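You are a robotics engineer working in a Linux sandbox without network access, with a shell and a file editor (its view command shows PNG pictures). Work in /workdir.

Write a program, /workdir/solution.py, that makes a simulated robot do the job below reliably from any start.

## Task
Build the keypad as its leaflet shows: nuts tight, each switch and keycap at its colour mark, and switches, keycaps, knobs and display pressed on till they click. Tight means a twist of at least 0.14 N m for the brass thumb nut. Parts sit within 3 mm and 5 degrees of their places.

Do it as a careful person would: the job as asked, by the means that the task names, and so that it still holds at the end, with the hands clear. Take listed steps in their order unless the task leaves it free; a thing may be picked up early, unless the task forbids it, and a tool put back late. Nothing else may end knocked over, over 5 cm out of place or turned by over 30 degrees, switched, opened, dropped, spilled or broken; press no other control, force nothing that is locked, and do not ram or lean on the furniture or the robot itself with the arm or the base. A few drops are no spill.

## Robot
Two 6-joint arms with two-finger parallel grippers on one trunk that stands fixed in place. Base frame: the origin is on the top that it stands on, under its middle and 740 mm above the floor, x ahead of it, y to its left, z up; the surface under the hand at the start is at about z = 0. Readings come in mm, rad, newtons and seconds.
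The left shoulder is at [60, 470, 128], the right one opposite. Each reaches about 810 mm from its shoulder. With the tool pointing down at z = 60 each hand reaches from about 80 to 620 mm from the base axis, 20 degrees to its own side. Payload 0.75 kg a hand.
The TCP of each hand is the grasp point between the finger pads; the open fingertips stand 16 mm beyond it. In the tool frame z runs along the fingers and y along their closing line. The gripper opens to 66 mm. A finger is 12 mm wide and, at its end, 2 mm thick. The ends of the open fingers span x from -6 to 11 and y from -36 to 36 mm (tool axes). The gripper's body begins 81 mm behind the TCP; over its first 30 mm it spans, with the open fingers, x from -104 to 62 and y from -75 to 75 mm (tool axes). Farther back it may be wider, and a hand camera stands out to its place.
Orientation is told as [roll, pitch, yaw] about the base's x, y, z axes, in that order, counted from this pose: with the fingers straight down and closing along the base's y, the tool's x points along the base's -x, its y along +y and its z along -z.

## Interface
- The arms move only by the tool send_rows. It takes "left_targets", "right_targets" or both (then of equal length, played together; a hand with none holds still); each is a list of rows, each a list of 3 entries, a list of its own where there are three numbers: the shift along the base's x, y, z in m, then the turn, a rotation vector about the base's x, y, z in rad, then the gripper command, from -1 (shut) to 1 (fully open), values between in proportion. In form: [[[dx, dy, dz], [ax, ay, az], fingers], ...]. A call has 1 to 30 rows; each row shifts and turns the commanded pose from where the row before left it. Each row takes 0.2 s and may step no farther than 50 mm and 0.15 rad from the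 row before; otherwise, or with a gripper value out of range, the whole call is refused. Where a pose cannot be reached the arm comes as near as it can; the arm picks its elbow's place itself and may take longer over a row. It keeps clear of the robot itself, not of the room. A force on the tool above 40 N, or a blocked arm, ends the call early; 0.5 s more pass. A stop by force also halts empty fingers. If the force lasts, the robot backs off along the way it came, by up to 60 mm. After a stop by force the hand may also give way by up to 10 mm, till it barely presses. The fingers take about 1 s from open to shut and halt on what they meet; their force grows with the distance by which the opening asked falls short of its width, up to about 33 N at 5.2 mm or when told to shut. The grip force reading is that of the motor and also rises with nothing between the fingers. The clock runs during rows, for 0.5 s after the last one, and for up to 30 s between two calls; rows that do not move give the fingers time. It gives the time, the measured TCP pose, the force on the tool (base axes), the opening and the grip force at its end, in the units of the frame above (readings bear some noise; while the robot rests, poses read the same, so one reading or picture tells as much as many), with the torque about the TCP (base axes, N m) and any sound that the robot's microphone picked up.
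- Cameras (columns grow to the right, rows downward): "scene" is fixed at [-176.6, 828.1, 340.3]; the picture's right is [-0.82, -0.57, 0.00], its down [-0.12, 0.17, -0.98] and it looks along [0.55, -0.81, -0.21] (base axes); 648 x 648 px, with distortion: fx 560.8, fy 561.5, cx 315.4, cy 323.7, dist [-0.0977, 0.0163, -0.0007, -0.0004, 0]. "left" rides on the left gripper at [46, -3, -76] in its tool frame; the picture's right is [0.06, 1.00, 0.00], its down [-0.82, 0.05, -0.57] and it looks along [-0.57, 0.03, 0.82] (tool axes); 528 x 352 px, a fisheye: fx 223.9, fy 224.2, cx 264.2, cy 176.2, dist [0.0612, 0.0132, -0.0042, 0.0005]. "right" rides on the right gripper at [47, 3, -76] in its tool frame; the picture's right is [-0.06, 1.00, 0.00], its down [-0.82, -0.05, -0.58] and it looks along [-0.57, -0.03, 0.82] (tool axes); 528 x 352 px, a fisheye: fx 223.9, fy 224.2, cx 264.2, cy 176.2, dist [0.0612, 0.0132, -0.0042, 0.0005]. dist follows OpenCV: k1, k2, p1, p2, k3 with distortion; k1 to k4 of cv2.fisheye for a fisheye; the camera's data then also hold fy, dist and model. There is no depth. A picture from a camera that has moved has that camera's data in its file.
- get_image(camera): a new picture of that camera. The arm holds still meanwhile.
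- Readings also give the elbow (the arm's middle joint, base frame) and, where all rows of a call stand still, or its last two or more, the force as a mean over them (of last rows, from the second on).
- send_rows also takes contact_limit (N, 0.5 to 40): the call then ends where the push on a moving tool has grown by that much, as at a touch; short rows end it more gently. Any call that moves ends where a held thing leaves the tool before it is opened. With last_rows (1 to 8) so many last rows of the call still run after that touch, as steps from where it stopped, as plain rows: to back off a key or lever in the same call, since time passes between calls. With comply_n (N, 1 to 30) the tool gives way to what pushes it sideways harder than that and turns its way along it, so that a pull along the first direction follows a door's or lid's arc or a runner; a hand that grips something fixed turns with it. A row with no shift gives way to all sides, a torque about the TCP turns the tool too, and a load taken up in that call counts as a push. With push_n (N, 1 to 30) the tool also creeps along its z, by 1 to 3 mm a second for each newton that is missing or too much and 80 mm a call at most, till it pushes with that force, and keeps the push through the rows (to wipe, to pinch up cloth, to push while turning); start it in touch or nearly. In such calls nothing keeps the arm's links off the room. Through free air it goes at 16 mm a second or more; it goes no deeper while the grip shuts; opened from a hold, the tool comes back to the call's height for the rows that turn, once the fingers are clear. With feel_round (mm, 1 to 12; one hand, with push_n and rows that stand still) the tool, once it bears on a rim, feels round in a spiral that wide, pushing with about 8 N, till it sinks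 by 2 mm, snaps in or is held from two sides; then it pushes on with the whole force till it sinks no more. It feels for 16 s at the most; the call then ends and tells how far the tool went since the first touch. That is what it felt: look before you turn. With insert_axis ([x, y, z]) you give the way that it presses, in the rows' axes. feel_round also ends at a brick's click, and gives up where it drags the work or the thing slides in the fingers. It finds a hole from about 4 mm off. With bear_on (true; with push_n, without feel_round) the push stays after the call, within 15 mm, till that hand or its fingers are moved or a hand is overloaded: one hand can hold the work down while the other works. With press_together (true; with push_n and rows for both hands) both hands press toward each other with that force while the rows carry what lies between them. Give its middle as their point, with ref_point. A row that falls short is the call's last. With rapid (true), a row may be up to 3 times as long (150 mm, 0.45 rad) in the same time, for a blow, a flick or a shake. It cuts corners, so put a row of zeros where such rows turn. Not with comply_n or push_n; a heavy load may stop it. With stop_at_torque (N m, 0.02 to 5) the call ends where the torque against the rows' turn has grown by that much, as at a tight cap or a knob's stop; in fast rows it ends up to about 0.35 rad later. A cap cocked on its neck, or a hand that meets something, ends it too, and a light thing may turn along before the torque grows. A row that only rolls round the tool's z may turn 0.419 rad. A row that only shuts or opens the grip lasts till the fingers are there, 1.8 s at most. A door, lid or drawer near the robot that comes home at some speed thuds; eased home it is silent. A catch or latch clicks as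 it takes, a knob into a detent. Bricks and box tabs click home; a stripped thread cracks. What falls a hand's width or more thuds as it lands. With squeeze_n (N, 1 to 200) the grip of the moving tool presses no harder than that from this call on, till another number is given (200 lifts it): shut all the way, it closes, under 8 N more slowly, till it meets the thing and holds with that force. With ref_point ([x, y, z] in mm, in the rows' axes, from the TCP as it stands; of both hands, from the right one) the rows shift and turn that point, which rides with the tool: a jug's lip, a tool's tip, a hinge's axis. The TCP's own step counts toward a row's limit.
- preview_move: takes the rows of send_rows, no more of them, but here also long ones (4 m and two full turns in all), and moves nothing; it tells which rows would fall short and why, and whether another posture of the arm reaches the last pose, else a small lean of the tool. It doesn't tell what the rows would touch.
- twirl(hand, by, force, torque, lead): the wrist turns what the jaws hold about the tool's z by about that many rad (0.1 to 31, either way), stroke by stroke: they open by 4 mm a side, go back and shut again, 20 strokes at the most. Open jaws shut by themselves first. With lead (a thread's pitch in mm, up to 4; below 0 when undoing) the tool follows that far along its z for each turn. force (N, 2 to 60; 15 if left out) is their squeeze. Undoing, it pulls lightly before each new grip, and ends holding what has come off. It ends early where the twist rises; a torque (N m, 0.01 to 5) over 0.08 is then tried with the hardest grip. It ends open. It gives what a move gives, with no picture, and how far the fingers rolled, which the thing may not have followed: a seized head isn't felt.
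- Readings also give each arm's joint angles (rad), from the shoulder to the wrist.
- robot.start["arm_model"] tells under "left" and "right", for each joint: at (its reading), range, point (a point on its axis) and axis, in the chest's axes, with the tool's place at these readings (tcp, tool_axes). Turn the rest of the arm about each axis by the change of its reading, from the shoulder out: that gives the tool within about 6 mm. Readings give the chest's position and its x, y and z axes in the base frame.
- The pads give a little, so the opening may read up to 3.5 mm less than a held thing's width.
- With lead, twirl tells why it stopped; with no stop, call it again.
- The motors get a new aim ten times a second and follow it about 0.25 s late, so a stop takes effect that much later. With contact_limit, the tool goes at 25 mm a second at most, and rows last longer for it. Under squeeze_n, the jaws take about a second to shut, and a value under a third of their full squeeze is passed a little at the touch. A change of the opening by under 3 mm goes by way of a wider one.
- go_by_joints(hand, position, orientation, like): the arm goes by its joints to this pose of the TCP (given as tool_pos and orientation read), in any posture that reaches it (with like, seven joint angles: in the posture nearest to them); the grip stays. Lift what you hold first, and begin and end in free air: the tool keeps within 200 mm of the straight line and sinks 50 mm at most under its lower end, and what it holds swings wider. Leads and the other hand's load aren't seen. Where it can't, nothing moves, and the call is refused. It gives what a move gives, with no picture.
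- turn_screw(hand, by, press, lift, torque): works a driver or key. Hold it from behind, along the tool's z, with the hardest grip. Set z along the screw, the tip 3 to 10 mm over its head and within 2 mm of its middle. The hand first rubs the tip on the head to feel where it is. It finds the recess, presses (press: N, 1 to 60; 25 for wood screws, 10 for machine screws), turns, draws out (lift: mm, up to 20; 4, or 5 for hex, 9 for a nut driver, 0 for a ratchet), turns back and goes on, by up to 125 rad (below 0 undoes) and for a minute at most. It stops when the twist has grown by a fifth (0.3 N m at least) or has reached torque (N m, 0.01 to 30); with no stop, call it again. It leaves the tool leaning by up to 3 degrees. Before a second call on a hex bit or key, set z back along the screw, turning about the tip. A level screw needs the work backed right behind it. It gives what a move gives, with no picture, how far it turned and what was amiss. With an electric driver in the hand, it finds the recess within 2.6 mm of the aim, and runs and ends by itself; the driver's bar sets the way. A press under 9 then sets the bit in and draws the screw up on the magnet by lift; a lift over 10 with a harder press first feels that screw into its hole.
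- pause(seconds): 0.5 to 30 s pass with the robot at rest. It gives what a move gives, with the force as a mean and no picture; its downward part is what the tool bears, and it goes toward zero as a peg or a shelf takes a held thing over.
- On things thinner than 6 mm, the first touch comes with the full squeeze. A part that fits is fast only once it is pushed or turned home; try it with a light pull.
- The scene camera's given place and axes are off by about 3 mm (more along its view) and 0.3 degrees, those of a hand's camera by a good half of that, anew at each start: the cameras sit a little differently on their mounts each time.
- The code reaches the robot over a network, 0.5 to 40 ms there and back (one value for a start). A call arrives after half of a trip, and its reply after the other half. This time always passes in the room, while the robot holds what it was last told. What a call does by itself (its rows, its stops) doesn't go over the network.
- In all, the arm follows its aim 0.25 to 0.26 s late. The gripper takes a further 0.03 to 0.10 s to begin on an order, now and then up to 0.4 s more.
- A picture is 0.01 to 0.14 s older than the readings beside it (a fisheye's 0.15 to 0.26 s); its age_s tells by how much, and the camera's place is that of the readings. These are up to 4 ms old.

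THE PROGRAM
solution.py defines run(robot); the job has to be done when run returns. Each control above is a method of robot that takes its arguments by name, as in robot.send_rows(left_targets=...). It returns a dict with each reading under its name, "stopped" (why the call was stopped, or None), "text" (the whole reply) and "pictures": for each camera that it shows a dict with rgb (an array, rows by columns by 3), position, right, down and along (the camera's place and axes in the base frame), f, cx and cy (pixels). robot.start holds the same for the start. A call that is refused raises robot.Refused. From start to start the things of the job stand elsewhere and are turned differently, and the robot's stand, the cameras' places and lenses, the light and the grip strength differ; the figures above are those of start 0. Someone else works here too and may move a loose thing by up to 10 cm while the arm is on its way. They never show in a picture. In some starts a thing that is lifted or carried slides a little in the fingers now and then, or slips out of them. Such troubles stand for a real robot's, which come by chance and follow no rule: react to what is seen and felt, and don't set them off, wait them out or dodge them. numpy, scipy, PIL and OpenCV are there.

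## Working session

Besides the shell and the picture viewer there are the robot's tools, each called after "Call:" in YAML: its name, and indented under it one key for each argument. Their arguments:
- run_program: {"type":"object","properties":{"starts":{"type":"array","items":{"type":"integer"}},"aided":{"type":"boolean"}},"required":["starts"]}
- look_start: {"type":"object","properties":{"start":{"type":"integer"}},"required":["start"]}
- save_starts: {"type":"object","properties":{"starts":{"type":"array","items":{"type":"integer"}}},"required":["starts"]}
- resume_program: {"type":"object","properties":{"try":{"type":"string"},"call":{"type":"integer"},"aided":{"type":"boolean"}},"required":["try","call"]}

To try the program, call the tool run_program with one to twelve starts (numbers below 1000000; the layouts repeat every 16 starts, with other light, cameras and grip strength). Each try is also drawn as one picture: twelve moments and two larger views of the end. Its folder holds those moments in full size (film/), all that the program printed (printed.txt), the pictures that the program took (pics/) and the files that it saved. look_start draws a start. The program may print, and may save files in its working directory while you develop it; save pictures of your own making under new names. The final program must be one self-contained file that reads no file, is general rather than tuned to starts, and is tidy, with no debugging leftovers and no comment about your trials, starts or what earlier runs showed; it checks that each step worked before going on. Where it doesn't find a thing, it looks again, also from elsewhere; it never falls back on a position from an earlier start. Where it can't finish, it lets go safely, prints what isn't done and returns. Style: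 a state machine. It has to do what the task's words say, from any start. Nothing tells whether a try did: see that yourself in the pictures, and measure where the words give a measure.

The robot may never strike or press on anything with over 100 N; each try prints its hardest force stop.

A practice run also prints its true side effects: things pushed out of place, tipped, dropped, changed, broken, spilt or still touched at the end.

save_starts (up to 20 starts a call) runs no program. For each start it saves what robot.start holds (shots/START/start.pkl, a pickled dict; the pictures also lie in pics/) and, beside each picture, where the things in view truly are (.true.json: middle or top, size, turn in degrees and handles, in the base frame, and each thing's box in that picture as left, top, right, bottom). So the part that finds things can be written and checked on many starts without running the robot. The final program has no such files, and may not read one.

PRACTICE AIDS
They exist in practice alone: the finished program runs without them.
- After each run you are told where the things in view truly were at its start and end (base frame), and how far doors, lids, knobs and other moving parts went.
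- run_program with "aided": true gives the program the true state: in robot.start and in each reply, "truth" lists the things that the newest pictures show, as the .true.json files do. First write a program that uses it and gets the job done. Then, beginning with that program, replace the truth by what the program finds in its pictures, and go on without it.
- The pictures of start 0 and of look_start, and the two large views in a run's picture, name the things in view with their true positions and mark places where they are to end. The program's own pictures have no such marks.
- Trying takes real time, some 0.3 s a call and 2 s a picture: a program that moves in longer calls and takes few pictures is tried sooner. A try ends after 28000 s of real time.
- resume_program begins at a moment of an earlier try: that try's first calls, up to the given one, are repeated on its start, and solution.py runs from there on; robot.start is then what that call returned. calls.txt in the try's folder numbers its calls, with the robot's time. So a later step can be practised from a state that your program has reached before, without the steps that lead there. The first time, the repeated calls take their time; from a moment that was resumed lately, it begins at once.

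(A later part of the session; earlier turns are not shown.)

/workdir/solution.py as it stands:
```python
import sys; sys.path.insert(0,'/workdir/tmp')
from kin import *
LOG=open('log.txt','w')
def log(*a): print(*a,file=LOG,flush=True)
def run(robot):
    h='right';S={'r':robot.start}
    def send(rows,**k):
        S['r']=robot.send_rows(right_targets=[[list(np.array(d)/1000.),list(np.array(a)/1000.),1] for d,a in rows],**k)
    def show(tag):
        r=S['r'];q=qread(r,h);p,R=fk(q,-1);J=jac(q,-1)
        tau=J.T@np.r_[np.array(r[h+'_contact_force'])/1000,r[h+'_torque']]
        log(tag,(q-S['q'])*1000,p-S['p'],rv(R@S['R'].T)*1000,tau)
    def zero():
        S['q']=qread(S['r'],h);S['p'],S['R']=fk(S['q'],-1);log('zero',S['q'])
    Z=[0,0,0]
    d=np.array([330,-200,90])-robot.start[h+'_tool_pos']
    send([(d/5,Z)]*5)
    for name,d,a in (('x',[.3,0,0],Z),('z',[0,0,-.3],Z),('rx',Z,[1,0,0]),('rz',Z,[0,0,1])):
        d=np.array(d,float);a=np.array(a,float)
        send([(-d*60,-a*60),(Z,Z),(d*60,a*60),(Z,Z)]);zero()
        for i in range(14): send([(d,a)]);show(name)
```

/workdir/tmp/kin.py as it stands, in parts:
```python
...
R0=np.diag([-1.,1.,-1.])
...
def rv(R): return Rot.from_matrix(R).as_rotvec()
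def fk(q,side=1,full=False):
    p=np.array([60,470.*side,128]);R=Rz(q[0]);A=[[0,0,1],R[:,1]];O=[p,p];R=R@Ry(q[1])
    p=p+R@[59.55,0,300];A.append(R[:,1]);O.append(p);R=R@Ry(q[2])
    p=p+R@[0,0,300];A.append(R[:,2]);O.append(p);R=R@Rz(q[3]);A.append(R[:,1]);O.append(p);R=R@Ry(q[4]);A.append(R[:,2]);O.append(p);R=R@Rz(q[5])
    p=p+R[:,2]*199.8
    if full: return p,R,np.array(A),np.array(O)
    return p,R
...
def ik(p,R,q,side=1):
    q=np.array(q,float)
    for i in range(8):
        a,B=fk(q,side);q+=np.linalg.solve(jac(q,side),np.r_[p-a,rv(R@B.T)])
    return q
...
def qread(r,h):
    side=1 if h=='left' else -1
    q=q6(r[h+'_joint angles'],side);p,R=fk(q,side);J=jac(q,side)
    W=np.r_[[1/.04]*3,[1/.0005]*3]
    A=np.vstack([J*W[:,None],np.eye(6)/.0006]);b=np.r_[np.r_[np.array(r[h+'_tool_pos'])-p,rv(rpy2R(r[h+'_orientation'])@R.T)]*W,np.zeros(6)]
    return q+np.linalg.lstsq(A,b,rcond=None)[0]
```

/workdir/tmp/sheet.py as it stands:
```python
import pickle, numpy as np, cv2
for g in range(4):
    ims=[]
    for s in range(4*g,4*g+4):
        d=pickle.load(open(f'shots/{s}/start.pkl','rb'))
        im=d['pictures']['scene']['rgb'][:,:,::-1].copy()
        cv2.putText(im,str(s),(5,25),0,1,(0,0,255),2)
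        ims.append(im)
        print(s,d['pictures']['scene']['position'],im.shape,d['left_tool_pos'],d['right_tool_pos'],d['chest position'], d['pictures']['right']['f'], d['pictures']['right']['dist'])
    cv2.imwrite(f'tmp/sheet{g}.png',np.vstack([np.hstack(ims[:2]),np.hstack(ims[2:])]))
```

```bash
cd /workdir; sed 's/  */ /g' $(ls -d runs/*_start0 | tail -1)/log.txt
```

```text
zero [0.79 0.17 1.83 0. 1.16 0.79]
x [ 0. 0.13 -0.58 0. 0.95 0. ] [-0.01 -0. 0.11] [-0.36 0.36 0. ] [-0.02 0.29 1.01 0.01 0.51 -0. ]
x [-0.3 0.19 -1.03 -0.13 1.01 -0.15] [ 0.18 -0.01 0.21] [-0.2 0.04 -0.1 ] [-0.11 -0.09 0.8 -0.03 0.54 0.01]
x [-0.45 2.12 -1.87 0.58 1.55 -0.42] [ 0.2 0.11 -0.29] [-0.9 1.66 -0.27] [0.37 0.1 1.08 0.21 0.69 0.01]
x [-0.75 2.19 -2.32 0.46 1.61 -0.57] [ 0.38 0.11 -0.2 ] [-0.74 1.35 -0.37] [-0.46 0.03 0.87 -0.17 0.54 0.06]
x [-0.45 2.15 -2.32 -0.19 0.88 -0.22] [ 0.49 0.2 -0.19] [-0.62 0.38 -0.15] [-0.21 0.59 1.49 -0.02 0.71 0.08]
x [-0. 2.34 -2.95 -0. 0.88 -0. ] [ 0.49 0.49 -0.09] [-0.19 0.19 -0. ] [ 0.16 0.17 1.07 0.1 0.61 -0. ]
x [-0.15 2.56 -3.62 -0.07 1.49 -0.07] [0.6 0.5 0.01] [-0.34 0.26 -0.05] [0.25 0.63 1.03 0.18 0.37 0.07]
x [-0.6 5.58 -8.14 0.52 3.72 -0.49] [1.28 1.1 0.09] [-0.48 1.16 -0.32] [-0.13 0.25 1.04 -0.01 0.53 0.03]
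x [-0.45 5.47 -8.4 -0.2 3.11 -0.22] [1.48 1.19 0.2 ] [-0.24 0. -0.15] [0.23 0.24 1.04 0.16 0.56 0.04]
x [-0.8 5.41 -8.67 0.09 3.22 -1.31] [1.58 1.19 0.3 ] [0.11 0.05 0.48] [0.03 0.51 1.44 0.03 0.68 0.03]
x [-1. 5.95 -9.45 0.4 3.6 -1.5 ] [1.71 1.28 0.3 ] [0.21 0.35 0.34] [0.21 0.32 1.42 0.14 0.75 0.06]
x [-3.82 5.43 -9.42 -0.18 3.99 -3.85] [2.49 0.41 0.49] [-0.05 -0.05 0.1 ] [-0. 0.35 1.14 0.06 0.58 0.03]
x [-3.82 5.5 -9.87 -0.18 4.05 -3.85] [2.59 0.5 0.59] [ 0.19 -0.29 0.1 ] [-0.19 -0.12 0.68 -0.01 0.49 0.05]
x [ -4.12 5.75 -10.24 -0.3 3.93 -4. ] [2.78 0.49 0.59] [ 0.26 -0.52 0.01] [ 0.12 -0.04 0.65 0.1 0.45 0.01]
zero [0.78 0.18 1.8 0. 1.17 0.79]
z [-0.15 0.06 0.27 -0.06 -0.11 -0.07] [ 0. -0.09 -0.1 ] [-0.19 0.12 -0.05] [ 0.31 -0.21 -0.49 0.19 -0.21 0.05]
z [-0.3 -0.23 1.4 -0.12 -0.77 -0.15] [-0.11 -0.3 -0.3 ] [-0.36 0.21 -0.1 ] [ 0.1 -0.57 -0.44 0.07 -0.01 0.01]
z [-0.59 0.92 2.27 -0.25 -2.93 -1.29] [ 0.07 -0.32 -0.98] [-0.34 0.03 0.8 ] [-0.1 -0.53 -0.67 0.02 -0.16 0.07]
z [-0.74 1.04 3.21 -0.31 -4.15 -1.37] [ 0.08 -0.41 -1.28] [-0.26 -0.13 0.75] [-0.06 -0.43 -0.42 0.04 -0.04 0.06]
z [-0.44 1.53 3.68 -0.19 -5.11 -1.22] [-0.01 -0.29 -1.6 ] [-0.19 -0.04 0.85] [ 0.25 -0.32 -0.55 0.13 -0.2 0.02]
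z [-0.54 1.32 4.34 -0.01 -5.41 -0.73] [-0.1 -0.4 -1.7] [-0.18 0.17 0.19] [ 0.26 -0.55 -0.15 0.13 0.19 -0.02]
z [-0.4 1.87 4.31 -0.72 -5.06 -0.48] [-0.11 -0.51 -1.91] [-1.26 0.33 0.37] [ 0.21 -0.4 -0.24 0.15 0.08 0.03]
z [-0.54 2.08 5.78 -0.01 -7.24 -0.73] [-0.19 -0.49 -2.39] [-0.44 0.43 0.19] [-0.33 -0.46 -0.55 -0.13 -0.13 0.03]
z [-0.88 2.34 6.5 0.24 -8.69 -1. ] [-0.1 -0.52 -2.69] [ 0.05 0.27 -0. ] [-0.07 -0.61 -0.55 0. -0.06 0.02]
z [-0.89 2.47 7.03 0.24 -8.9 -1. ] [-0.19 -0.61 -2.88] [-0.26 0.58 -0. ] [-0.26 -0.3 -0.43 -0.09 -0.12 0.02]
z [-1.33 3.63 6.8 0.06 -9.73 -1.22] [ 0.09 -0.62 -3.27] [-0.45 0.53 -0.15] [ 0.2 -0.63 -0.59 0.09 -0.06 0.02]
z [ -1.33 3.91 7.9 0.06 -11.52 -1.22] [ 0.09 -0.62 -3.68] [-0.16 0.24 -0.15] [ 0.03 -0.54 -0.84 0.08 -0.26 0.05]
z [ -1.03 3.65 9.38 0.18 -12.58 -1.08] [-0.19 -0.71 -3.99] [-0.2 0.44 -0.05] [ 0.39 -0.86 -0.91 0.2 -0.18 0.02]
z [ -0.74 4.07 9.53 -0.47 -12.17 -0.75] [-0.29 -0.82 -4.19] [-1.31 0.71 0.18] [ 0.12 -0.28 0.06 0.09 0.24 0.01]
zero [ 0.78 0.2 1.81 -0.01 1.16 0.79]
rx [-0. -0.39 2.03 -0. -1.1 0. ] [-0.3 -0.3 -0.39] [-0.38 0.39 -0. ] [-0.1 -0.09 -1. -0.05 -0.61 0.02]
rx [-0. -0.61 2.73 -0. -1.55 0. ] [-0.4 -0.4 -0.5] [-0.4 0.41 0. ] [ 0.36 -0.19 -1.34 0.17 -0.78 0.03]
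rx [-0. -0.87 3.1 -0. -1.44 0. ] [-0.49 -0.49 -0.5 ] [-0.56 0.57 -0. ] [ 0.3 -0.03 -0.81 0.11 -0.52 0.03]
rx [ 0.29 -0.92 3.55 0.12 -1.49 0.15] [-0.68 -0.49 -0.6 ] [-0.72 0.88 0.1 ] [ 0.4 -0.38 -1.15 0.17 -0.57 0.01]
rx [-0.11 -1.46 4.33 0.99 -1.89 -0.7 ] [-0.79 -0.59 -0.6 ] [-0.05 1.34 0.17] [ 0.14 0.24 -0.83 0.07 -0.63 0.03]
rx [ -6. -1.56 4.48 12.08 -1.69 -13.43] [-0.69 -0.81 -0.6 ] [7.16 8.8 2.24] [ 0.15 -0.29 -1.26 0.12 -0.69 0.05]
rx [ -6.35 -1.69 4.67 12.39 -1.64 -12.53] [-0.68 -0.91 -0.6 ] [7.27 9.06 0.86] [-0.28 0.3 -0.56 -0.12 -0.49 0.04]
rx [ -6.5 -2.01 4.78 12.33 -1.42 -12.6 ] [-0.68 -1.01 -0.5 ] [7.23 9.03 0.81] [-0.07 0.07 -0.57 -0.06 -0.44 -0.01]
rx [ -6.29 -5.13 6.86 12.39 -7.98 -13.63] [-0.19 -0.41 0.11] [12.59 3.65 2.02] [-0.07 -0.41 -1.15 -0.06 -0.52 0.02]
rx [ -6.43 -5.31 7.07 12.34 -10.8 -13.7 ] [ 0.21 -0.1 0.11] [14.51 1.63 1.96] [ 0.12 0.02 -1.13 0.08 -0.74 0.02]
rx [ -6.43 -5.45 8.01 12.34 -11.53 -14.7 ] [ 0.1 -0.21 -0.09] [14.47 1.68 2.96] [-0.09 -0.19 -0.89 0.02 -0.47 0.07]
rx [ -6.58 -5.57 8.19 12.27 -11.47 -14.77] [ 0.11 -0.3 -0.09] [14.35 1.72 2.91] [ 0.2 -0.01 -1.07 0.09 -0.71 0. ]
rx [ -6.58 -5.83 8.56 12.27 -11.36 -14.77] [ 0.01 -0.4 -0.09] [14.19 1.88 2.91] [ 0.27 -0.29 -1.37 0.14 -0.78 0.01]
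rx [ -6.83 -6.1 8.95 12.39 -11.56 -14.36] [ 0.01 -0.5 -0.09] [14.32 1.9 2.19] [-0.06 0.17 -0.76 -0.04 -0.6 0.01]
zero [0.78 0.2 1.82 0.01 1.14 0.78]
rz [-0.15 0.2 -0.32 -0.06 0.85 -0.07] [-0. -0.1 0.01] [-0.54 0.48 -0.04] [-0.08 -0.03 -1.12 0.01 -0.75 0.03]
rz [ 0.14 -1.05 0.82 0.06 -0.01 0.07] [-0.2 -0.11 0.18] [ 0.21 -0.13 0.04] [ 0.47 0.01 -1.13 0.27 -0.77 0.02]
rz [ 0.26 -0.98 0.65 -3.35 0.91 -3.6 ] [ 0.1 -0.61 0.2 ] [-2.49 -1.67 5.32] [ 0.12 0.33 -0.2 0.13 -0.31 0.05]
rz [-0.33 -1.23 1.01 -3.6 1.02 -3.9 ] [ 0.2 -0.9 0.2] [-2.8 -1.67 5.13] [-0.49 0.38 -0.33 -0.17 -0.43 0.06]
rz [-0.33 -1.23 1.01 -3.6 1.02 -3.9 ] [ 0.2 -0.9 0.2] [-2.8 -1.67 5.13] [-0.01 0.16 -0.38 0.01 -0.36 0.04]
rz [-0.48 -1.55 1.12 -3.66 1.24 -3.97] [ 0.2 -0.99 0.29] [-2.84 -1.7 5.08] [ 0.05 0.29 -0.16 0.06 -0.28 0.03]
rz [-0.33 -1.68 1.31 -3.6 1.3 -3.9 ] [ 0.11 -0.99 0.29] [-2.88 -1.59 5.13] [-0. -0.02 -0.68 0.08 -0.51 0.09]
rz [-0.33 -1.88 1.23 -3.6 1.47 -3.89] [ 0.11 -0.99 0.39] [-2.81 -1.66 5.13] [ 0.35 -0.36 -0.72 0.22 -0.33 0.03]
rz [-0.48 -2.13 1.56 -3.66 1.36 -3.97] [ 0.1 -1.09 0.4 ] [-2.83 -1.72 5.08] [ 0.18 0.09 -0.45 0.14 -0.37 0.04]
rz [ -0.55 -2.1 1.54 -1.2 1.42 -14.02] [-0.2 -0.79 0.4 ] [-1.06 -0.07 14.01] [-0.19 0.11 -0.39 -0.07 -0.29 0.06]
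rz [ -0.54 -2.37 1.61 -1.19 0.68 -14.02] [-0.1 -0.69 0.48] [-0.41 -0.75 14. ] [ 0. 0.22 -0.27 -0. -0.31 -0. ]
rz [ -0.69 -2.49 1.79 -1.26 0.73 -14.09] [-0.1 -0.79 0.48] [-0.53 -0.71 13.95] [-0.23 0.03 -0.42 -0.08 -0.34 0.02]
rz [ -0.69 -2.49 1.79 -1.26 0.73 -14.09] [-0.1 -0.79 0.48] [-0.53 -0.71 13.95] [ 0.15 0.28 -0.14 0.1 -0.24 0.01]
rz [ -0.69 -2.37 1.21 -1.26 1.69 -14.09] [-0.1 -0.79 0.59] [-0.87 -0.34 13.96] [-0.06 0.51 0.12 -0.01 -0.19 0.03]
```

```bash
cd /workdir; python3 - <<'E'
s=open('solution.py').read()
i=s.index("    for name,d,a in")
s=s[:i]+'''    import pickle
    out={}
    for name,d,a in (('rx',Z,[1,0,0]),('rz',Z,[0,0,1]),('ry2',Z,[0,2.5,0]),('y',[0,.3,0],Z),('z',[0,0,-.3],Z),('x',[.3,0,0],Z)):
        d=np.array(d,float);a=np.array(a,float)
        send([(-d*50,-a*50),(Z,Z),(d*50,a*50),(Z,Z)]);zero();o=[]
        for i in range(70):
            s=1 if i<35 else -1
            send([(d*s,a*s)]);q=qread(S['r'],h);p,R=fk(q,-1);o.append(np.r_[(q-S['q'])*1000,p-S['p'],rv(R@S['R'].T)*1000])
        out[name]=np.array(o)
    pickle.dump(out,open('o.pkl','wb'))
'''
open('solution.py','w').write(s)
E
cat > tmp/plot.py <<'E'
import numpy as np,cv2
COL=[(0,0,255),(0,160,0),(255,0,0),(0,170,200),(200,0,200),(0,0,0),(200,200,0),(120,120,120)]
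def plot(Y,title='',w=380,h=230,X=None):
    Y=np.array(Y,float);Y=Y[:,None] if Y.ndim==1 else Y
    im=np.full((h,w,3),255,np.uint8);lo,hi=np.nanmin(Y),np.nanmax(Y);hi+=1e-9
    X=np.arange(len(Y)) if X is None else np.array(X,float);x=30+(X-X.min())/(np.ptp(X)+1e-9)*(w-35);f=lambda v:h-8-(v-lo)/(hi-lo)*(h-25)
    st=10**np.floor(np.log10((hi-lo)/2));st*=2 if (hi-lo)/st>10 else 1
    for v in np.arange(np.ceil(lo/st),hi/st)*st:
        cv2.line(im,(30,int(f(v))),(w,int(f(v))),(225,225,225),1);cv2.putText(im,f'{v:g}',(0,int(f(v))+3),0,.33,(0,0,0),1)
    for j in range(Y.shape[1]):
        P=np.c_[x,f(Y[:,j])].astype(np.int32);cv2.polylines(im,[P],False,COL[j%8],1,cv2.LINE_AA)
    cv2.putText(im,title,(40,12),0,.45,(0,0,0),1);return im
def grid(ims,cols,f='/workdir/tmp/a.png'):
    H=max(i.shape[0] for i in ims);W=max(i.shape[1] for i in ims)
    ims=[cv2.copyMakeBorder(i,0,H-i.shape[0],0,W-i.shape[1],0) for i in ims]
    while len(ims)%cols: ims.append(np.zeros_like(ims[0]))
    cv2.imwrite(f,np.vstack([np.hstack(ims[i:i+cols]) for i in range(0,len(ims),cols)]))
E
```

```text
(no output)
```

Call:
run_program:
  starts: [0]

```text
start 0: the program ran to its end; ended at 320 s after 427 calls; force stops 0; side effects: none; picture: runs/009_start0/film.png
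truly, at the start (base frame, mm): keypad case middle [257.0, 10.0, 20.0], turned -90.0 degrees; keypad circuit board middle [464.0, 153.0, 17.0], turned 87.0 degrees; damper frame middle [329.0, 290.0, 22.0], turned -90.0 degrees; switch plate middle [392.0, 290.0, 21.0], turned -90.0 degrees; brass thumb nut middle [365.0, -165.0, 15.0], turned -90.0 degrees; brass thumb nut middle [365.0, -217.0, 15.0], turned -90.0 degrees; red key switch middle [136.0, -331.0, 7.0], turned -86.0 degrees; brown key switch middle [165.0, -148.0, 7.0], turned -1.0 degrees; blue key switch middle [208.0, -363.0, 15.0], turned -7.0 degrees; white key switch middle [222.0, -270.0, 15.0], turned -177.0 degrees; green key switch middle [253.0, -343.0, 15.0], turned -90.0 degrees; yellow key switch middle [124.0, -172.0, 7.0], turned -45.0 degrees; red keycap middle [284.0, -199.0, 13.0], turned 176.0 degrees; brown keycap middle [296.0, -340.0, 13.0], turned -124.0 degrees; blue keycap middle [307.0, -250.0, 13.0], turned -90.0 degrees; white keycap middle [323.0, -445.0, 5.0], turned 9.0 degrees
truly, at the end (base frame, mm): keypad case middle [257.0, 10.0, 20.0], turned -90.0 degrees; keypad circuit board middle [464.0, 153.0, 17.0], turned 87.0 degrees; damper frame middle [329.0, 290.0, 22.0], turned -90.0 degrees; switch plate middle [392.0, 290.0, 21.0], turned -90.0 degrees; brass thumb nut middle [365.0, -165.0, 15.0], turned -90.0 degrees; brass thumb nut middle [365.0, -217.0, 15.0], turned -90.0 degrees; red key switch middle [136.0, -331.0, 7.0], turned -86.0 degrees; brown key switch middle [165.0, -148.0, 7.0], turned -1.0 degrees; blue key switch middle [208.0, -363.0, 15.0], turned -7.0 degrees; white key switch middle [222.0, -270.0, 15.0], turned -177.0 degrees; green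 key switch middle [253.0, -343.0, 15.0], turned -90.0 degrees; yellow key switch middle [124.0, -172.0, 7.0], turned -45.0 degrees; red keycap middle [284.0, -199.0, 13.0], turned 176.0 degrees; brown keycap middle [296.0, -340.0, 13.0], turned -124.0 degrees; blue keycap middle [307.0, -250.0, 13.0], turned -90.0 degrees; white keycap middle [323.0, -445.0, 5.0], turned 9.0 degrees
```

```bash
cd /workdir/tmp; python3 - <<'E'
from plot import *
import pickle,glob
o=pickle.load(open(sorted(glob.glob('../runs/*_start0/o.pkl'))[-1],'rb'))
ims=[]
for k,v in o.items(): ims+=[plot(v[:,:6],k+' joints r g b y m k',420,190),plot(v[:,6:9],k+' pos',420,190),plot(v[:,9:],k+' rot',420,190)]
grid(ims,3)
E
```

```text
(no output)
```

View /workdir/tmp/a.png

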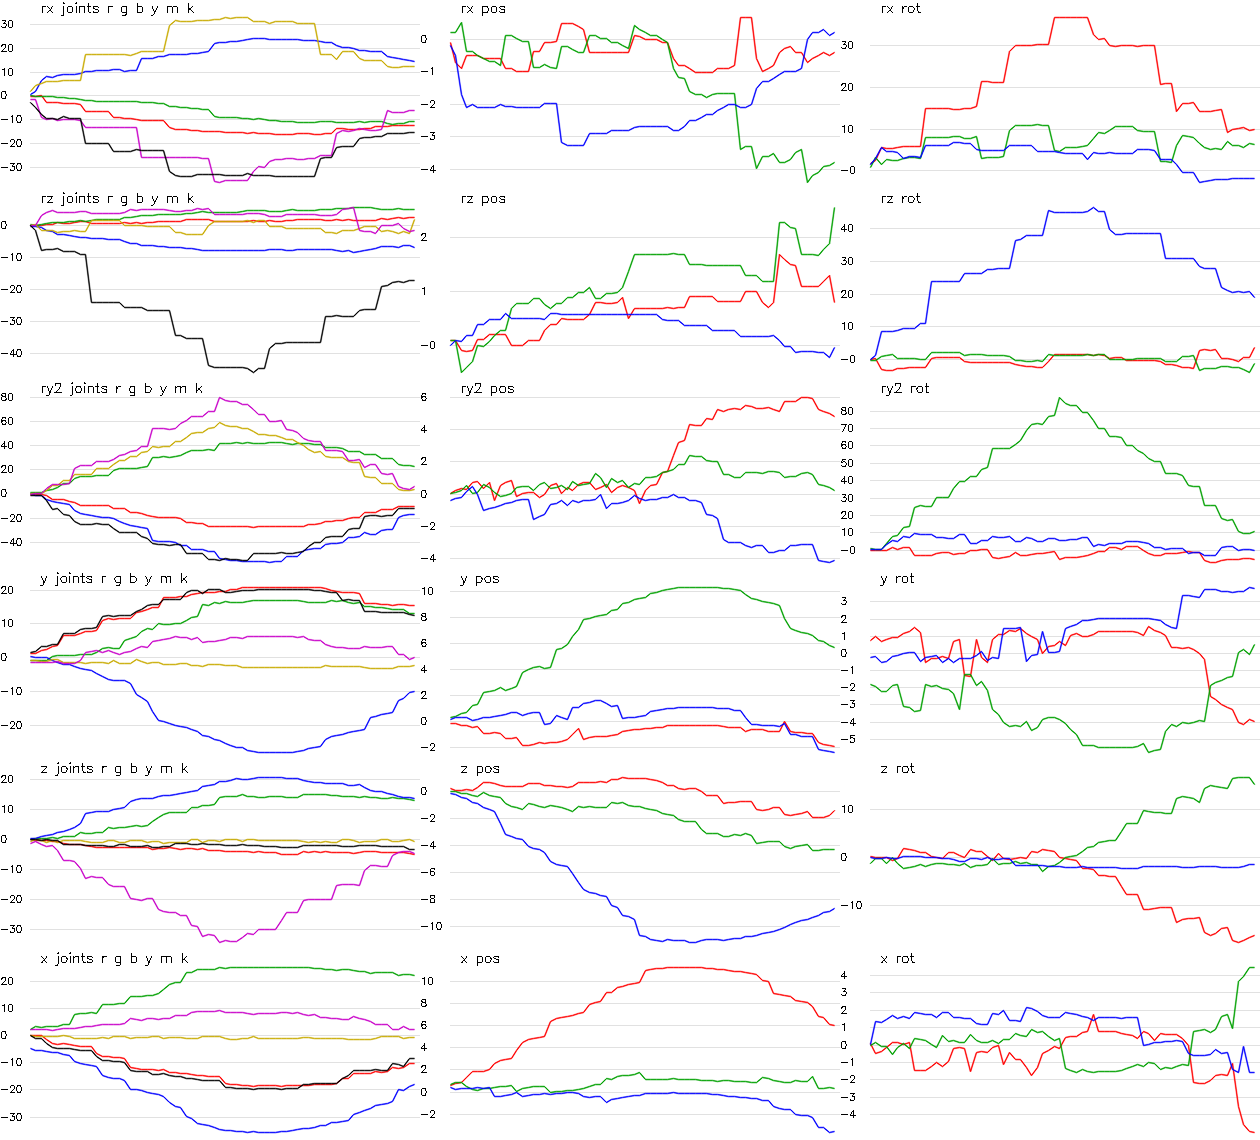

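```bash
cd /workdir
cat > solution.py <<'E'
import sys; sys.path.insert(0,'/workdir/tmp')
from kin import *
LOG=open('log.txt','w')
def log(*a): print(*a,file=LOG,flush=True)
class A:
    def __init__(s,robot,h):
        s.robot=robot;s.h=h;s.side=1 if h=='left' else -1;s.r=robot.start;s.q=qread(s.r,h);s.qc=s.q.copy();s.g=1
    def play(s,Q,**k):
        rows=[];p,R=fk(s.qc,s.side)
        for q in Q:
            p2,R2=fk(q,s.side);rows.append([list((p2-p)/1000),list(rv(R2@R.T)),s.g]);p,R=p2,R2
        s.r=s.robot.send_rows(**{s.h+'_targets':rows},**k);s.qc=np.array(Q[-1]);s.q=qread(s.r,s.h)
    def line(s,q,n,hold=0): s.play([s.qc+(q-s.qc)*(i+1)/n for i in range(n)]+[q]*hold)
def run(robot):
    a=A(robot,'right');rng=np.random.default_rng(0)
    P=np.array([330,-20,70.]) if robot.start['left_tool_pos'][1]>200 else np.array([300,-280,70.])
    q0=ik(P,R0,a.q,-1);a.line(q0,12);log(P,q0);out={}
    def tgt(d,z=0): return ik(P+d[:3]+[0,0,z],Rot.from_rotvec(d[3:]).as_matrix()@R0,q0,-1)
    v=np.array([.5,1,-1,1,-1,.5])
    for name in ('up15','dither','dither2','side','same'):
        o=[]
        for i in range(14):
            d=rng.normal(size=6)*[1,1,1,.005,.005,.005]*(name!='same');q=tgt(d)
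            if name in('up15','same'): a.play([tgt(d,15),tgt(d,15),tgt(d,7),q])
            if name=='dither': a.play([q+v*k for k in(.036,-.028,.021,-.015,.010,-.006,.003,0)])
            if name=='dither2': a.play([q+v*k for k in(.03,.03,-.02,-.02,.013,.013,-.007,-.007,0)])
            if name=='side': a.play([q-v*k for k in(.045,.045,.02,0)])
            p,R=fk(a.q,-1);pc,Rc=fk(q,-1);o.append(np.r_[p-pc,rv(R@Rc.T)*1000,(a.q-q)*1000])
        o=np.array(o);log(name,'mean',o.mean(0),'\n      std',o.std(0));out[name]=o
    pickle.dump(out,open('o.pkl','wb'))
E
```

```text
(no output)
```

Call:
run_program:
  starts: [0,3]

```text
start 0: the program ran to its end; ended at 123 s after 71 calls; force stops 0; side effects: none; picture: runs/010_start0/film.png
truly, at the start (base frame, mm): keypad case middle [257.0, 10.0, 20.0], turned -90.0 degrees; keypad circuit board middle [464.0, 153.0, 17.0], turned 87.0 degrees; damper frame middle [329.0, 290.0, 22.0], turned -90.0 degrees; switch plate middle [392.0, 290.0, 21.0], turned -90.0 degrees; brass thumb nut middle [365.0, -165.0, 15.0], turned -90.0 degrees; brass thumb nut middle [365.0, -217.0, 15.0], turned -90.0 degrees; red key switch middle [136.0, -331.0, 7.0], turned -86.0 degrees; brown key switch middle [165.0, -148.0, 7.0], turned -1.0 degrees; blue key switch middle [208.0, -363.0, 15.0], turned -7.0 degrees; white key switch middle [222.0, -270.0, 15.0], turned -177.0 degrees; green key switch middle [253.0, -343.0, 15.0], turned -90.0 degrees; yellow key switch middle [124.0, -172.0, 7.0], turned -45.0 degrees; red keycap middle [284.0, -199.0, 13.0], turned 176.0 degrees; brown keycap middle [296.0, -340.0, 13.0], turned -124.0 degrees; blue keycap middle [307.0, -250.0, 13.0], turned -90.0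 degrees; white keycap middle [323.0, -445.0, 5.0], turned 9.0 degrees
truly, at the end (base frame, mm): keypad case middle [257.0, 10.0, 20.0], turned -90.0 degrees; keypad circuit board middle [464.0, 153.0, 17.0], turned 87.0 degrees; damper frame middle [329.0, 290.0, 22.0], turned -90.0 degrees; switch plate middle [392.0, 290.0, 21.0], turned -90.0 degrees; brass thumb nut middle [365.0, -165.0, 15.0], turned -90.0 degrees; brass thumb nut middle [365.0, -217.0, 15.0], turned -90.0 degrees; red key switch middle [136.0, -331.0, 7.0], turned -86.0 degrees; brown key switch middle [165.0, -148.0, 7.0], turned -1.0 degrees; blue key switch middle [208.0, -363.0, 15.0], turned -7.0 degrees; white key switch middle [222.0, -270.0, 15.0], turned -177.0 degrees; green key switch middle [253.0, -343.0, 15.0], turned -90.0 degrees; yellow key switch middle [124.0, -172.0, 7.0], turned -45.0 degrees; red keycap middle [284.0, -199.0, 13.0], turned 176.0 degrees; brown keycap middle [296.0, -340.0, 13.0], turned -124.0 degrees; blue keycap middle [307.0, -250.0, 13.0], turned -90.0 degrees; white keycap middle [323.0, -445.0, 5.0], turned 9.0 degrees

start 3: the program ran to its end; ended at 122 s after 71 calls; force stops 0; side effects: none; picture: runs/010_start3/film.png
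truly, at the start (base frame, mm): keypad case middle [427.0, 59.0, 20.0], turned -77.0 degrees; keypad circuit board middle [248.0, 290.0, 29.0], turned -90.0 degrees; damper frame middle [329.0, 290.0, 22.0], turned -90.0 degrees; switch plate middle [392.0, 290.0, 21.0], turned -90.0 degrees; brass thumb nut middle [388.0, -111.0, 15.0], turned 173.0 degrees; brass thumb nut middle [431.0, -200.0, 15.0], turned 64.0 degrees; red key switch middle [267.0, -272.0, 15.0], turned -69.0 degrees; brown key switch middle [234.0, -145.0, 15.0], turned -156.0 degrees; blue key switch middle [253.0, -390.0, 15.0], turned -90.0 degrees; white key switch middle [220.0, -242.0, 15.0], turned -159.0 degrees; green key switch middle [186.0, -335.0, 15.0], turned 176.0 degrees; yellow key switch middle [245.0, -190.0, 15.0], turned 17.0 degrees; red keycap middle [307.0, -201.0, 13.0], turned -90.0 degrees; brown keycap middle [331.0, -355.0, 13.0], turned -91.0 degrees; blue keycap middle [307.0, -250.0, 13.0], turned -90.0 degrees; white keycap middle [288.0, -424.0, 11.0], turned 165.0 degrees
truly, at the end (base frame, mm): keypad case middle [427.0, 59.0, 20.0], turned -77.0 degrees; keypad circuit board middle [248.0, 290.0, 29.0], turned -90.0 degrees; damper frame middle [329.0, 290.0, 22.0], turned -90.0 degrees; switch plate middle [392.0, 290.0, 21.0], turned -90.0 degrees; brass thumb nut middle [388.0, -111.0, 15.0], turned 173.0 degrees; brass thumb nut middle [431.0, -200.0, 15.0], turned 64.0 degrees; red key switch middle [267.0, -272.0, 15.0], turned -69.0 degrees; brown key switch middle [234.0, -145.0, 15.0], turned -156.0 degrees; blue key switch middle [253.0, -390.0, 15.0], turned -90.0 degrees; white key switch middle [220.0, -242.0, 15.0], turned -159.0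 degrees; green key switch middle [186.0, -335.0, 15.0], turned 176.0 degrees; yellow key switch middle [245.0, -190.0, 15.0], turned 17.0 degrees; red keycap middle [307.0, -201.0, 13.0], turned -90.0 degrees; brown keycap middle [331.0, -355.0, 13.0], turned -91.0 degrees; blue keycap middle [307.0, -250.0, 13.0], turned -90.0 degrees; white keycap middle [288.0, -424.0, 11.0], turned 165.0 degrees
```

```bash
cd /workdir; cat runs/010_*/log.txt
```

```text
[330. -20.  70.] [ 1.03  0.66  1.11 -0.    1.37  1.03]
up15 mean [-0.65 -0.88 -3.48 -7.24 -3.48 -0.42  2.74  2.07  8.18 -6.83 -5.8   4.56] 
      std [0.78 0.89 3.19 7.85 3.96 2.75 2.1  7.6  4.48 2.55 4.86 3.38]
dither mean [ -1.24  -2.28 -10.87 -20.42   3.4   -0.51   2.67  14.47  11.31  -7.67  -6.48   4.81] 
      std [0.95 0.84 0.87 2.92 2.4  1.64 1.89 2.76 4.32 1.33 3.71 2.56]
dither2 mean [ -1.05  -1.87  -7.88 -18.47  -0.23   1.3    3.57  10.73   7.74  -9.84  -2.7    4.31] 
      std [0.72 1.11 1.09 2.46 2.26 1.77 1.8  2.99 5.17 1.7  4.66 2.86]
side mean [ -0.49  -4.93  -3.74 -17.54  -2.7    2.09   0.29  -3.89  19.81 -11.57  -2.26   0.58] 
      std [0.71 0.43 0.66 2.41 1.7  2.33 1.37 2.56 5.59 1.79 4.53 2.44]
same mean [ 1.22 -0.76  0.67 -0.44 -8.1  -1.19 -0.   -3.68  4.3  -7.32 -4.39  2.65] 
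      std [0.43 0.67 0.91 1.89 1.28 0.44 0.67 1.23 4.15 0.32 2.25 1.02]
[ 300. -280.   70.] [ 0.67 -0.02  2.16  0.    1.01  0.67]
up15 mean [ -1.33  -0.81   3.67   4.12  -7.03  -1.09   1.41 -16.3    5.14  -1.37   3.1    3.21] 
      std [0.65 0.8  0.47 1.94 2.13 3.47 3.43 2.16 2.18 2.36 2.22 4.04]
dither mean [-4.08 -1.46 -0.94 -3.36  2.31 -0.41  5.39 -8.15 13.5  -1.38 -1.43  6.53] 
      std [0.61 0.81 1.02 2.06 2.7  1.9  2.62 3.21 2.67 1.92 3.59 3.1 ]
dither2 mean [ -4.79  -2.67  -1.    -7.44   2.64  -0.47   5.73 -10.28  16.3   -4.92   0.71   8.83] 
      std [0.68 0.9  0.49 2.19 2.13 1.94 2.57 1.81 2.86 1.83 3.62 3.11]
side mean [ -6.05  -6.28  -0.68  -7.97   4.32  -2.05  -1.47 -19.62  26.15  -4.2    1.83   2.82] 
      std [0.45 0.46 0.59 1.78 2.09 1.56 2.35 2.16 1.54 2.31 2.2  3.07]
same mean [ -1.52  -1.53   3.88   3.98  -4.57  -4.15  -1.03 -17.31   5.48   0.33   5.78   2.95] 
      std [0.35 0.28 0.45 0.28 0.23 0.73 0.64 1.78 1.42 0.25 1.6  0.25]
```

```bash
cd /workdir/tmp; python3 - <<'E'
from kin import *
o=pickle.load(open('../runs/010_start3/o.pkl','rb'))
rng=np.random.default_rng(0)
np.set_printoptions(precision=1,suppress=True,linewidth=200)
for name in ('up15','dither','dither2','side','same'):
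    D=np.array([rng.normal(size=6)*[1,1,1,5,5,5]*(name!='same') for i in range(14)])
    if name in('up15','side','same'):
        print(name)
        for d,e in zip(D,o[name]): print(d,e[:6]-o[name][:,:6].mean(0),e[6:]-o[name][:,6:].mean(0))
E
```

```text
up15
[ 0.1 -0.1  0.6  0.5 -2.7  1.8] [ 0.7 -1.4 -0.6 -3.   3.5 -3.3] [-4.9  3.  -1.3 -0.1  2.8 -1.5]
[ 1.3  0.9 -0.7 -6.3 -3.1  0.2] [ 0.2 -0.7  0.   3.1  1.9 -5.5] [-4.6 -1.3  1.6  4.3 -0.7 -1.4]
[-2.3 -0.2 -1.2 -3.7 -2.7 -1.6] [ 0.5 -0.9  0.3  1.1  0.1 -2.1] [-3.8 -1.5  0.5  1.1  0.4 -2.2]
[ 0.4  1.  -0.1  6.8 -3.3  1.8] [-0.5  0.6 -0.9 -3.6 -1.1  4.9] [ 4.7  2.4  0.7 -4.2 -1.8  2.1]
[ 0.9  0.1 -0.7 -4.6 -2.3  1.1] [-1.2 -0.2 -0.3  0.8 -0.5  0.5] [ 1.7 -3.1  4.9  0.3 -2.8  1.1]
[-1.  -0.2 -0.2  2.7  1.1  1.8] [ 0.   0.6  0.1  0.2 -5.5 -3.1] [ 3.6 -1.6  1.5 -3.9 -4.4  8.8]
[-0.7 -0.1  0.8  7.5 -6.3  7.6] [-0.7  0.9  1.2  0.7  0.1  1.1] [ 3.5 -2.3 -1.9  0.7  3.8  2. ]
[ 1.3  0.8  0.3 -1.6  7.3  9.8] [-0.9  0.8 -0.1  1.2 -0.4  3.3] [ 3.5 -0.9  1.8  0.8 -1.9 -0.2]
[ 1.8  1.3  0.4 -6.  -0.   3.3] [ 0.1 -0.1  0.3  2.5  2.4  3.1] [-2.8 -0.2 -0.7  4.1  1.2 -8. ]
[-1.3  0.4  0.4  3.5 -5.9 -3.3] [ 1.2 -0.4  0.3  1.4 -2.1  3. ] [-3.4  0.1 -1.3 -0.3 -1.3 -6.3]
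[-0.4 -1.2  1.7 -2.5  1.6 -1.3] [ 0.5  0.8 -0.2 -2.7  1.2  2.2] [ 2.   4.5 -4.7 -1.6  2.8  0.6]
[  1.6   1.3   0.6 -11.    0.3   3.4] [ 0.3 -0.6  0.2 -0.3 -1.1 -6.5] [-1.7 -1.   0.5 -1.  -0.1  5.4]
[ 1.  -0.6  1.8 -6.6 -3.3  4.7] [-0.6  1.3 -0.3 -0.   1.8  3.2] [ 3.8  2.5 -2.   1.3  0.8 -0.1]
[ 0.   2.   0.2 -3.2 -1.9 -5.5] [ 0.3 -0.8  0.1 -1.4 -0.2 -0.7] [-1.7 -0.6  0.3 -1.4  1.1 -0.3]
side
[ 1.1 -0.9  0.8  4.3 -3.3  0.8] [ 0.2  0.1  0.4  3.1 -3.   0.1] [-0.8 -2.7  1.6  0.6 -3.2 -1.2]
[-0.8  2.3 -0.7 -2.3 -5.3 -1.7] [-0.4 -0.1  1.3  0.8 -1.6 -0.5] [ 1.1 -4.6  0.4 -0.3  2.5  1.7]
[-0.   0.8 -0.6 -0.9 -7.1 -4.1] [ 0.5  0.5 -0.4 -0.4 -2.2 -0.6] [ 1.4  2.1 -0.9 -2.  -2.6  3.1]
[ 2.8  1.  -0.8 -6.7 -4.9 -0.1] [-0.4 -0.2  0.  -1.4  0.6  2.3] [ 0.9 -0.5  0.7 -0.9  1.2 -0.9]
[ 0.  -0.7 -1.3  7.1  2.3 -1.9] [-0.2 -0.1 -0.3 -2.2 -2.6  1.7] [ 2.1 -0.3  1.7 -4.1 -2.1  2.7]
[-0.2 -0.5 -2.9  0.6 -5.4 -5. ] [ 0.4  0.3 -0.6  1.8 -0.6  0. ] [-0.7  1.7  0.2  1.2 -3.5 -1.3]
[-0.6  0.7 -1.2 -7.2  3.2  3.8] [ 0.6 -0.4 -1.  -0.1  4.5 -1.5] [-4.   4.8 -1.8  3.2  0.5 -4.2]
[-1.   0.6 -0.3  1.5 -6.3  4.2] [-0.8  0.4 -0.4 -0.9  0.7 -0.3] [ 3.1  0.4  1.1 -0.3 -0.3  3.5]
[  1.2   0.6   0.6 -18.9   1.3  -0.1] [ 0.1  0.1  0.2 -1.1 -2.2  0.7] [ 1.9 -0.5  0.1 -2.5 -0.6  2.5]
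[-0.1 -0.6  0.1  2.1 -1.3 -2.3] [ 0.7 -1.   0.9  1.5  2.1 -2.3] [-5.8 -1.5 -1.9  2.8  4.1 -5. ]
[ 1.2 -1.1  1.   0.9 -4.  -1.4] [-0.1  0.8  0.4  0.5  1.5 -3.2] [ 1.1  0.9 -2.9  1.6  2.9  3.5]
[-0.9  0.7  0.3 -2.8 -5.5  1.5] [-0.6 -0.6 -0.4 -0.9  1.4  2.4] [-0.3 -1.1  2.6  0.3  0.1 -2.9]
[ 1.  -0.1  0.4 -1.9  0.3 -1.5] [-0.2 -0.3 -0.4 -3.3 -0.2  0.3] [ 1.3  0.9  0.8 -3.2  0.3  2.8]
[ 0.3 -1.5  0.6 -1.1  1.8 -1.7] [0.2 0.5 0.3 2.8 1.6 0.9] [-1.4  0.4 -1.6  3.7  0.7 -4.2]
same
[ 0. -0.  0. -0. -0.  0.] [ 0.  -0.4  0.5 -0.2  0.  -0.6] [-0.9 -1.5 -0.3 -0.2  2.  -0.2]
[ 0.  0. -0. -0. -0. -0.] [ 0.7  0.  -0.1 -0.3 -0.  -0.7] [-1.2  2.1 -2.2 -0.3  0.3 -0.3]
[ 0.  0. -0.  0. -0. -0.] [ 0.  -0.1 -0.2  0.3 -0.3 -0.4] [-0.3  0.1  0.6  0.1 -1.1  0. ]
[ 0. -0. -0.  0.  0.  0.] [ 0.3  0.1  0.   0.2 -0.2 -0.4] [-0.4  0.8 -1.   0.1 -0.   0. ]
[-0.  0.  0. -0. -0. -0.] [-0.5 -0.4 -0.5  0.3 -0.2 -0.3] [-0.1 -1.2  3.3  0.2 -2.4  0.1]
[ 0. -0. -0.  0.  0. -0.] [ 0.1  0.1 -0.3 -0.1  0.4 -0.3] [-0.1  1.3 -0.5  0.2 -0.4  0.1]
[ 0.  0. -0. -0.  0.  0.] [ 0.6  0.6 -0.2  0.   0.5 -0.2] [ 0.3  3.  -2.9  0.4  0.2  0.3]
[ 0.  0. -0. -0. -0.  0.] [ 0.   0.2  0.   0.4  0.  -0.2] [ 0.3  0.3 -0.4  0.4 -0.1  0.3]
[-0. -0. -0. -0. -0.  0.] [-0.3 -0.4  0.9  0.   0.  -0.4] [-0.4 -3.  -0.   0.   3.  -0. ]
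[ 0. -0. -0. -0.  0.  0.] [-0.4 -0.4  0.6  0.2 -0.1 -0.4] [-0.3 -2.9  1.   0.1  1.7  0.1]
[ 0. -0.  0.  0. -0.  0.] [ 0.   0.1 -0.4  0.2 -0.3 -0.1] [ 0.3  0.8  0.5 -0.1 -1.6  0.5]
[-0.  0. -0.  0. -0.  0.] [-0.1  0.1 -0.3 -0.4  0.   1.3] [ 0.7  0.7  0.2 -0.4 -0.6 -0.4]
[-0.  0.  0.  0. -0. -0.] [-0.1  0.1 -0.8 -0.4 -0.1  1.3] [ 0.7  1.6  1.1 -0.4 -2.6 -0.4]
[-0.  0. -0.  0.  0. -0.] [-0.6  0.   0.4 -0.3  0.2  1.5] [ 1.3 -1.9  0.5 -0.1  1.7 -0.1]
```

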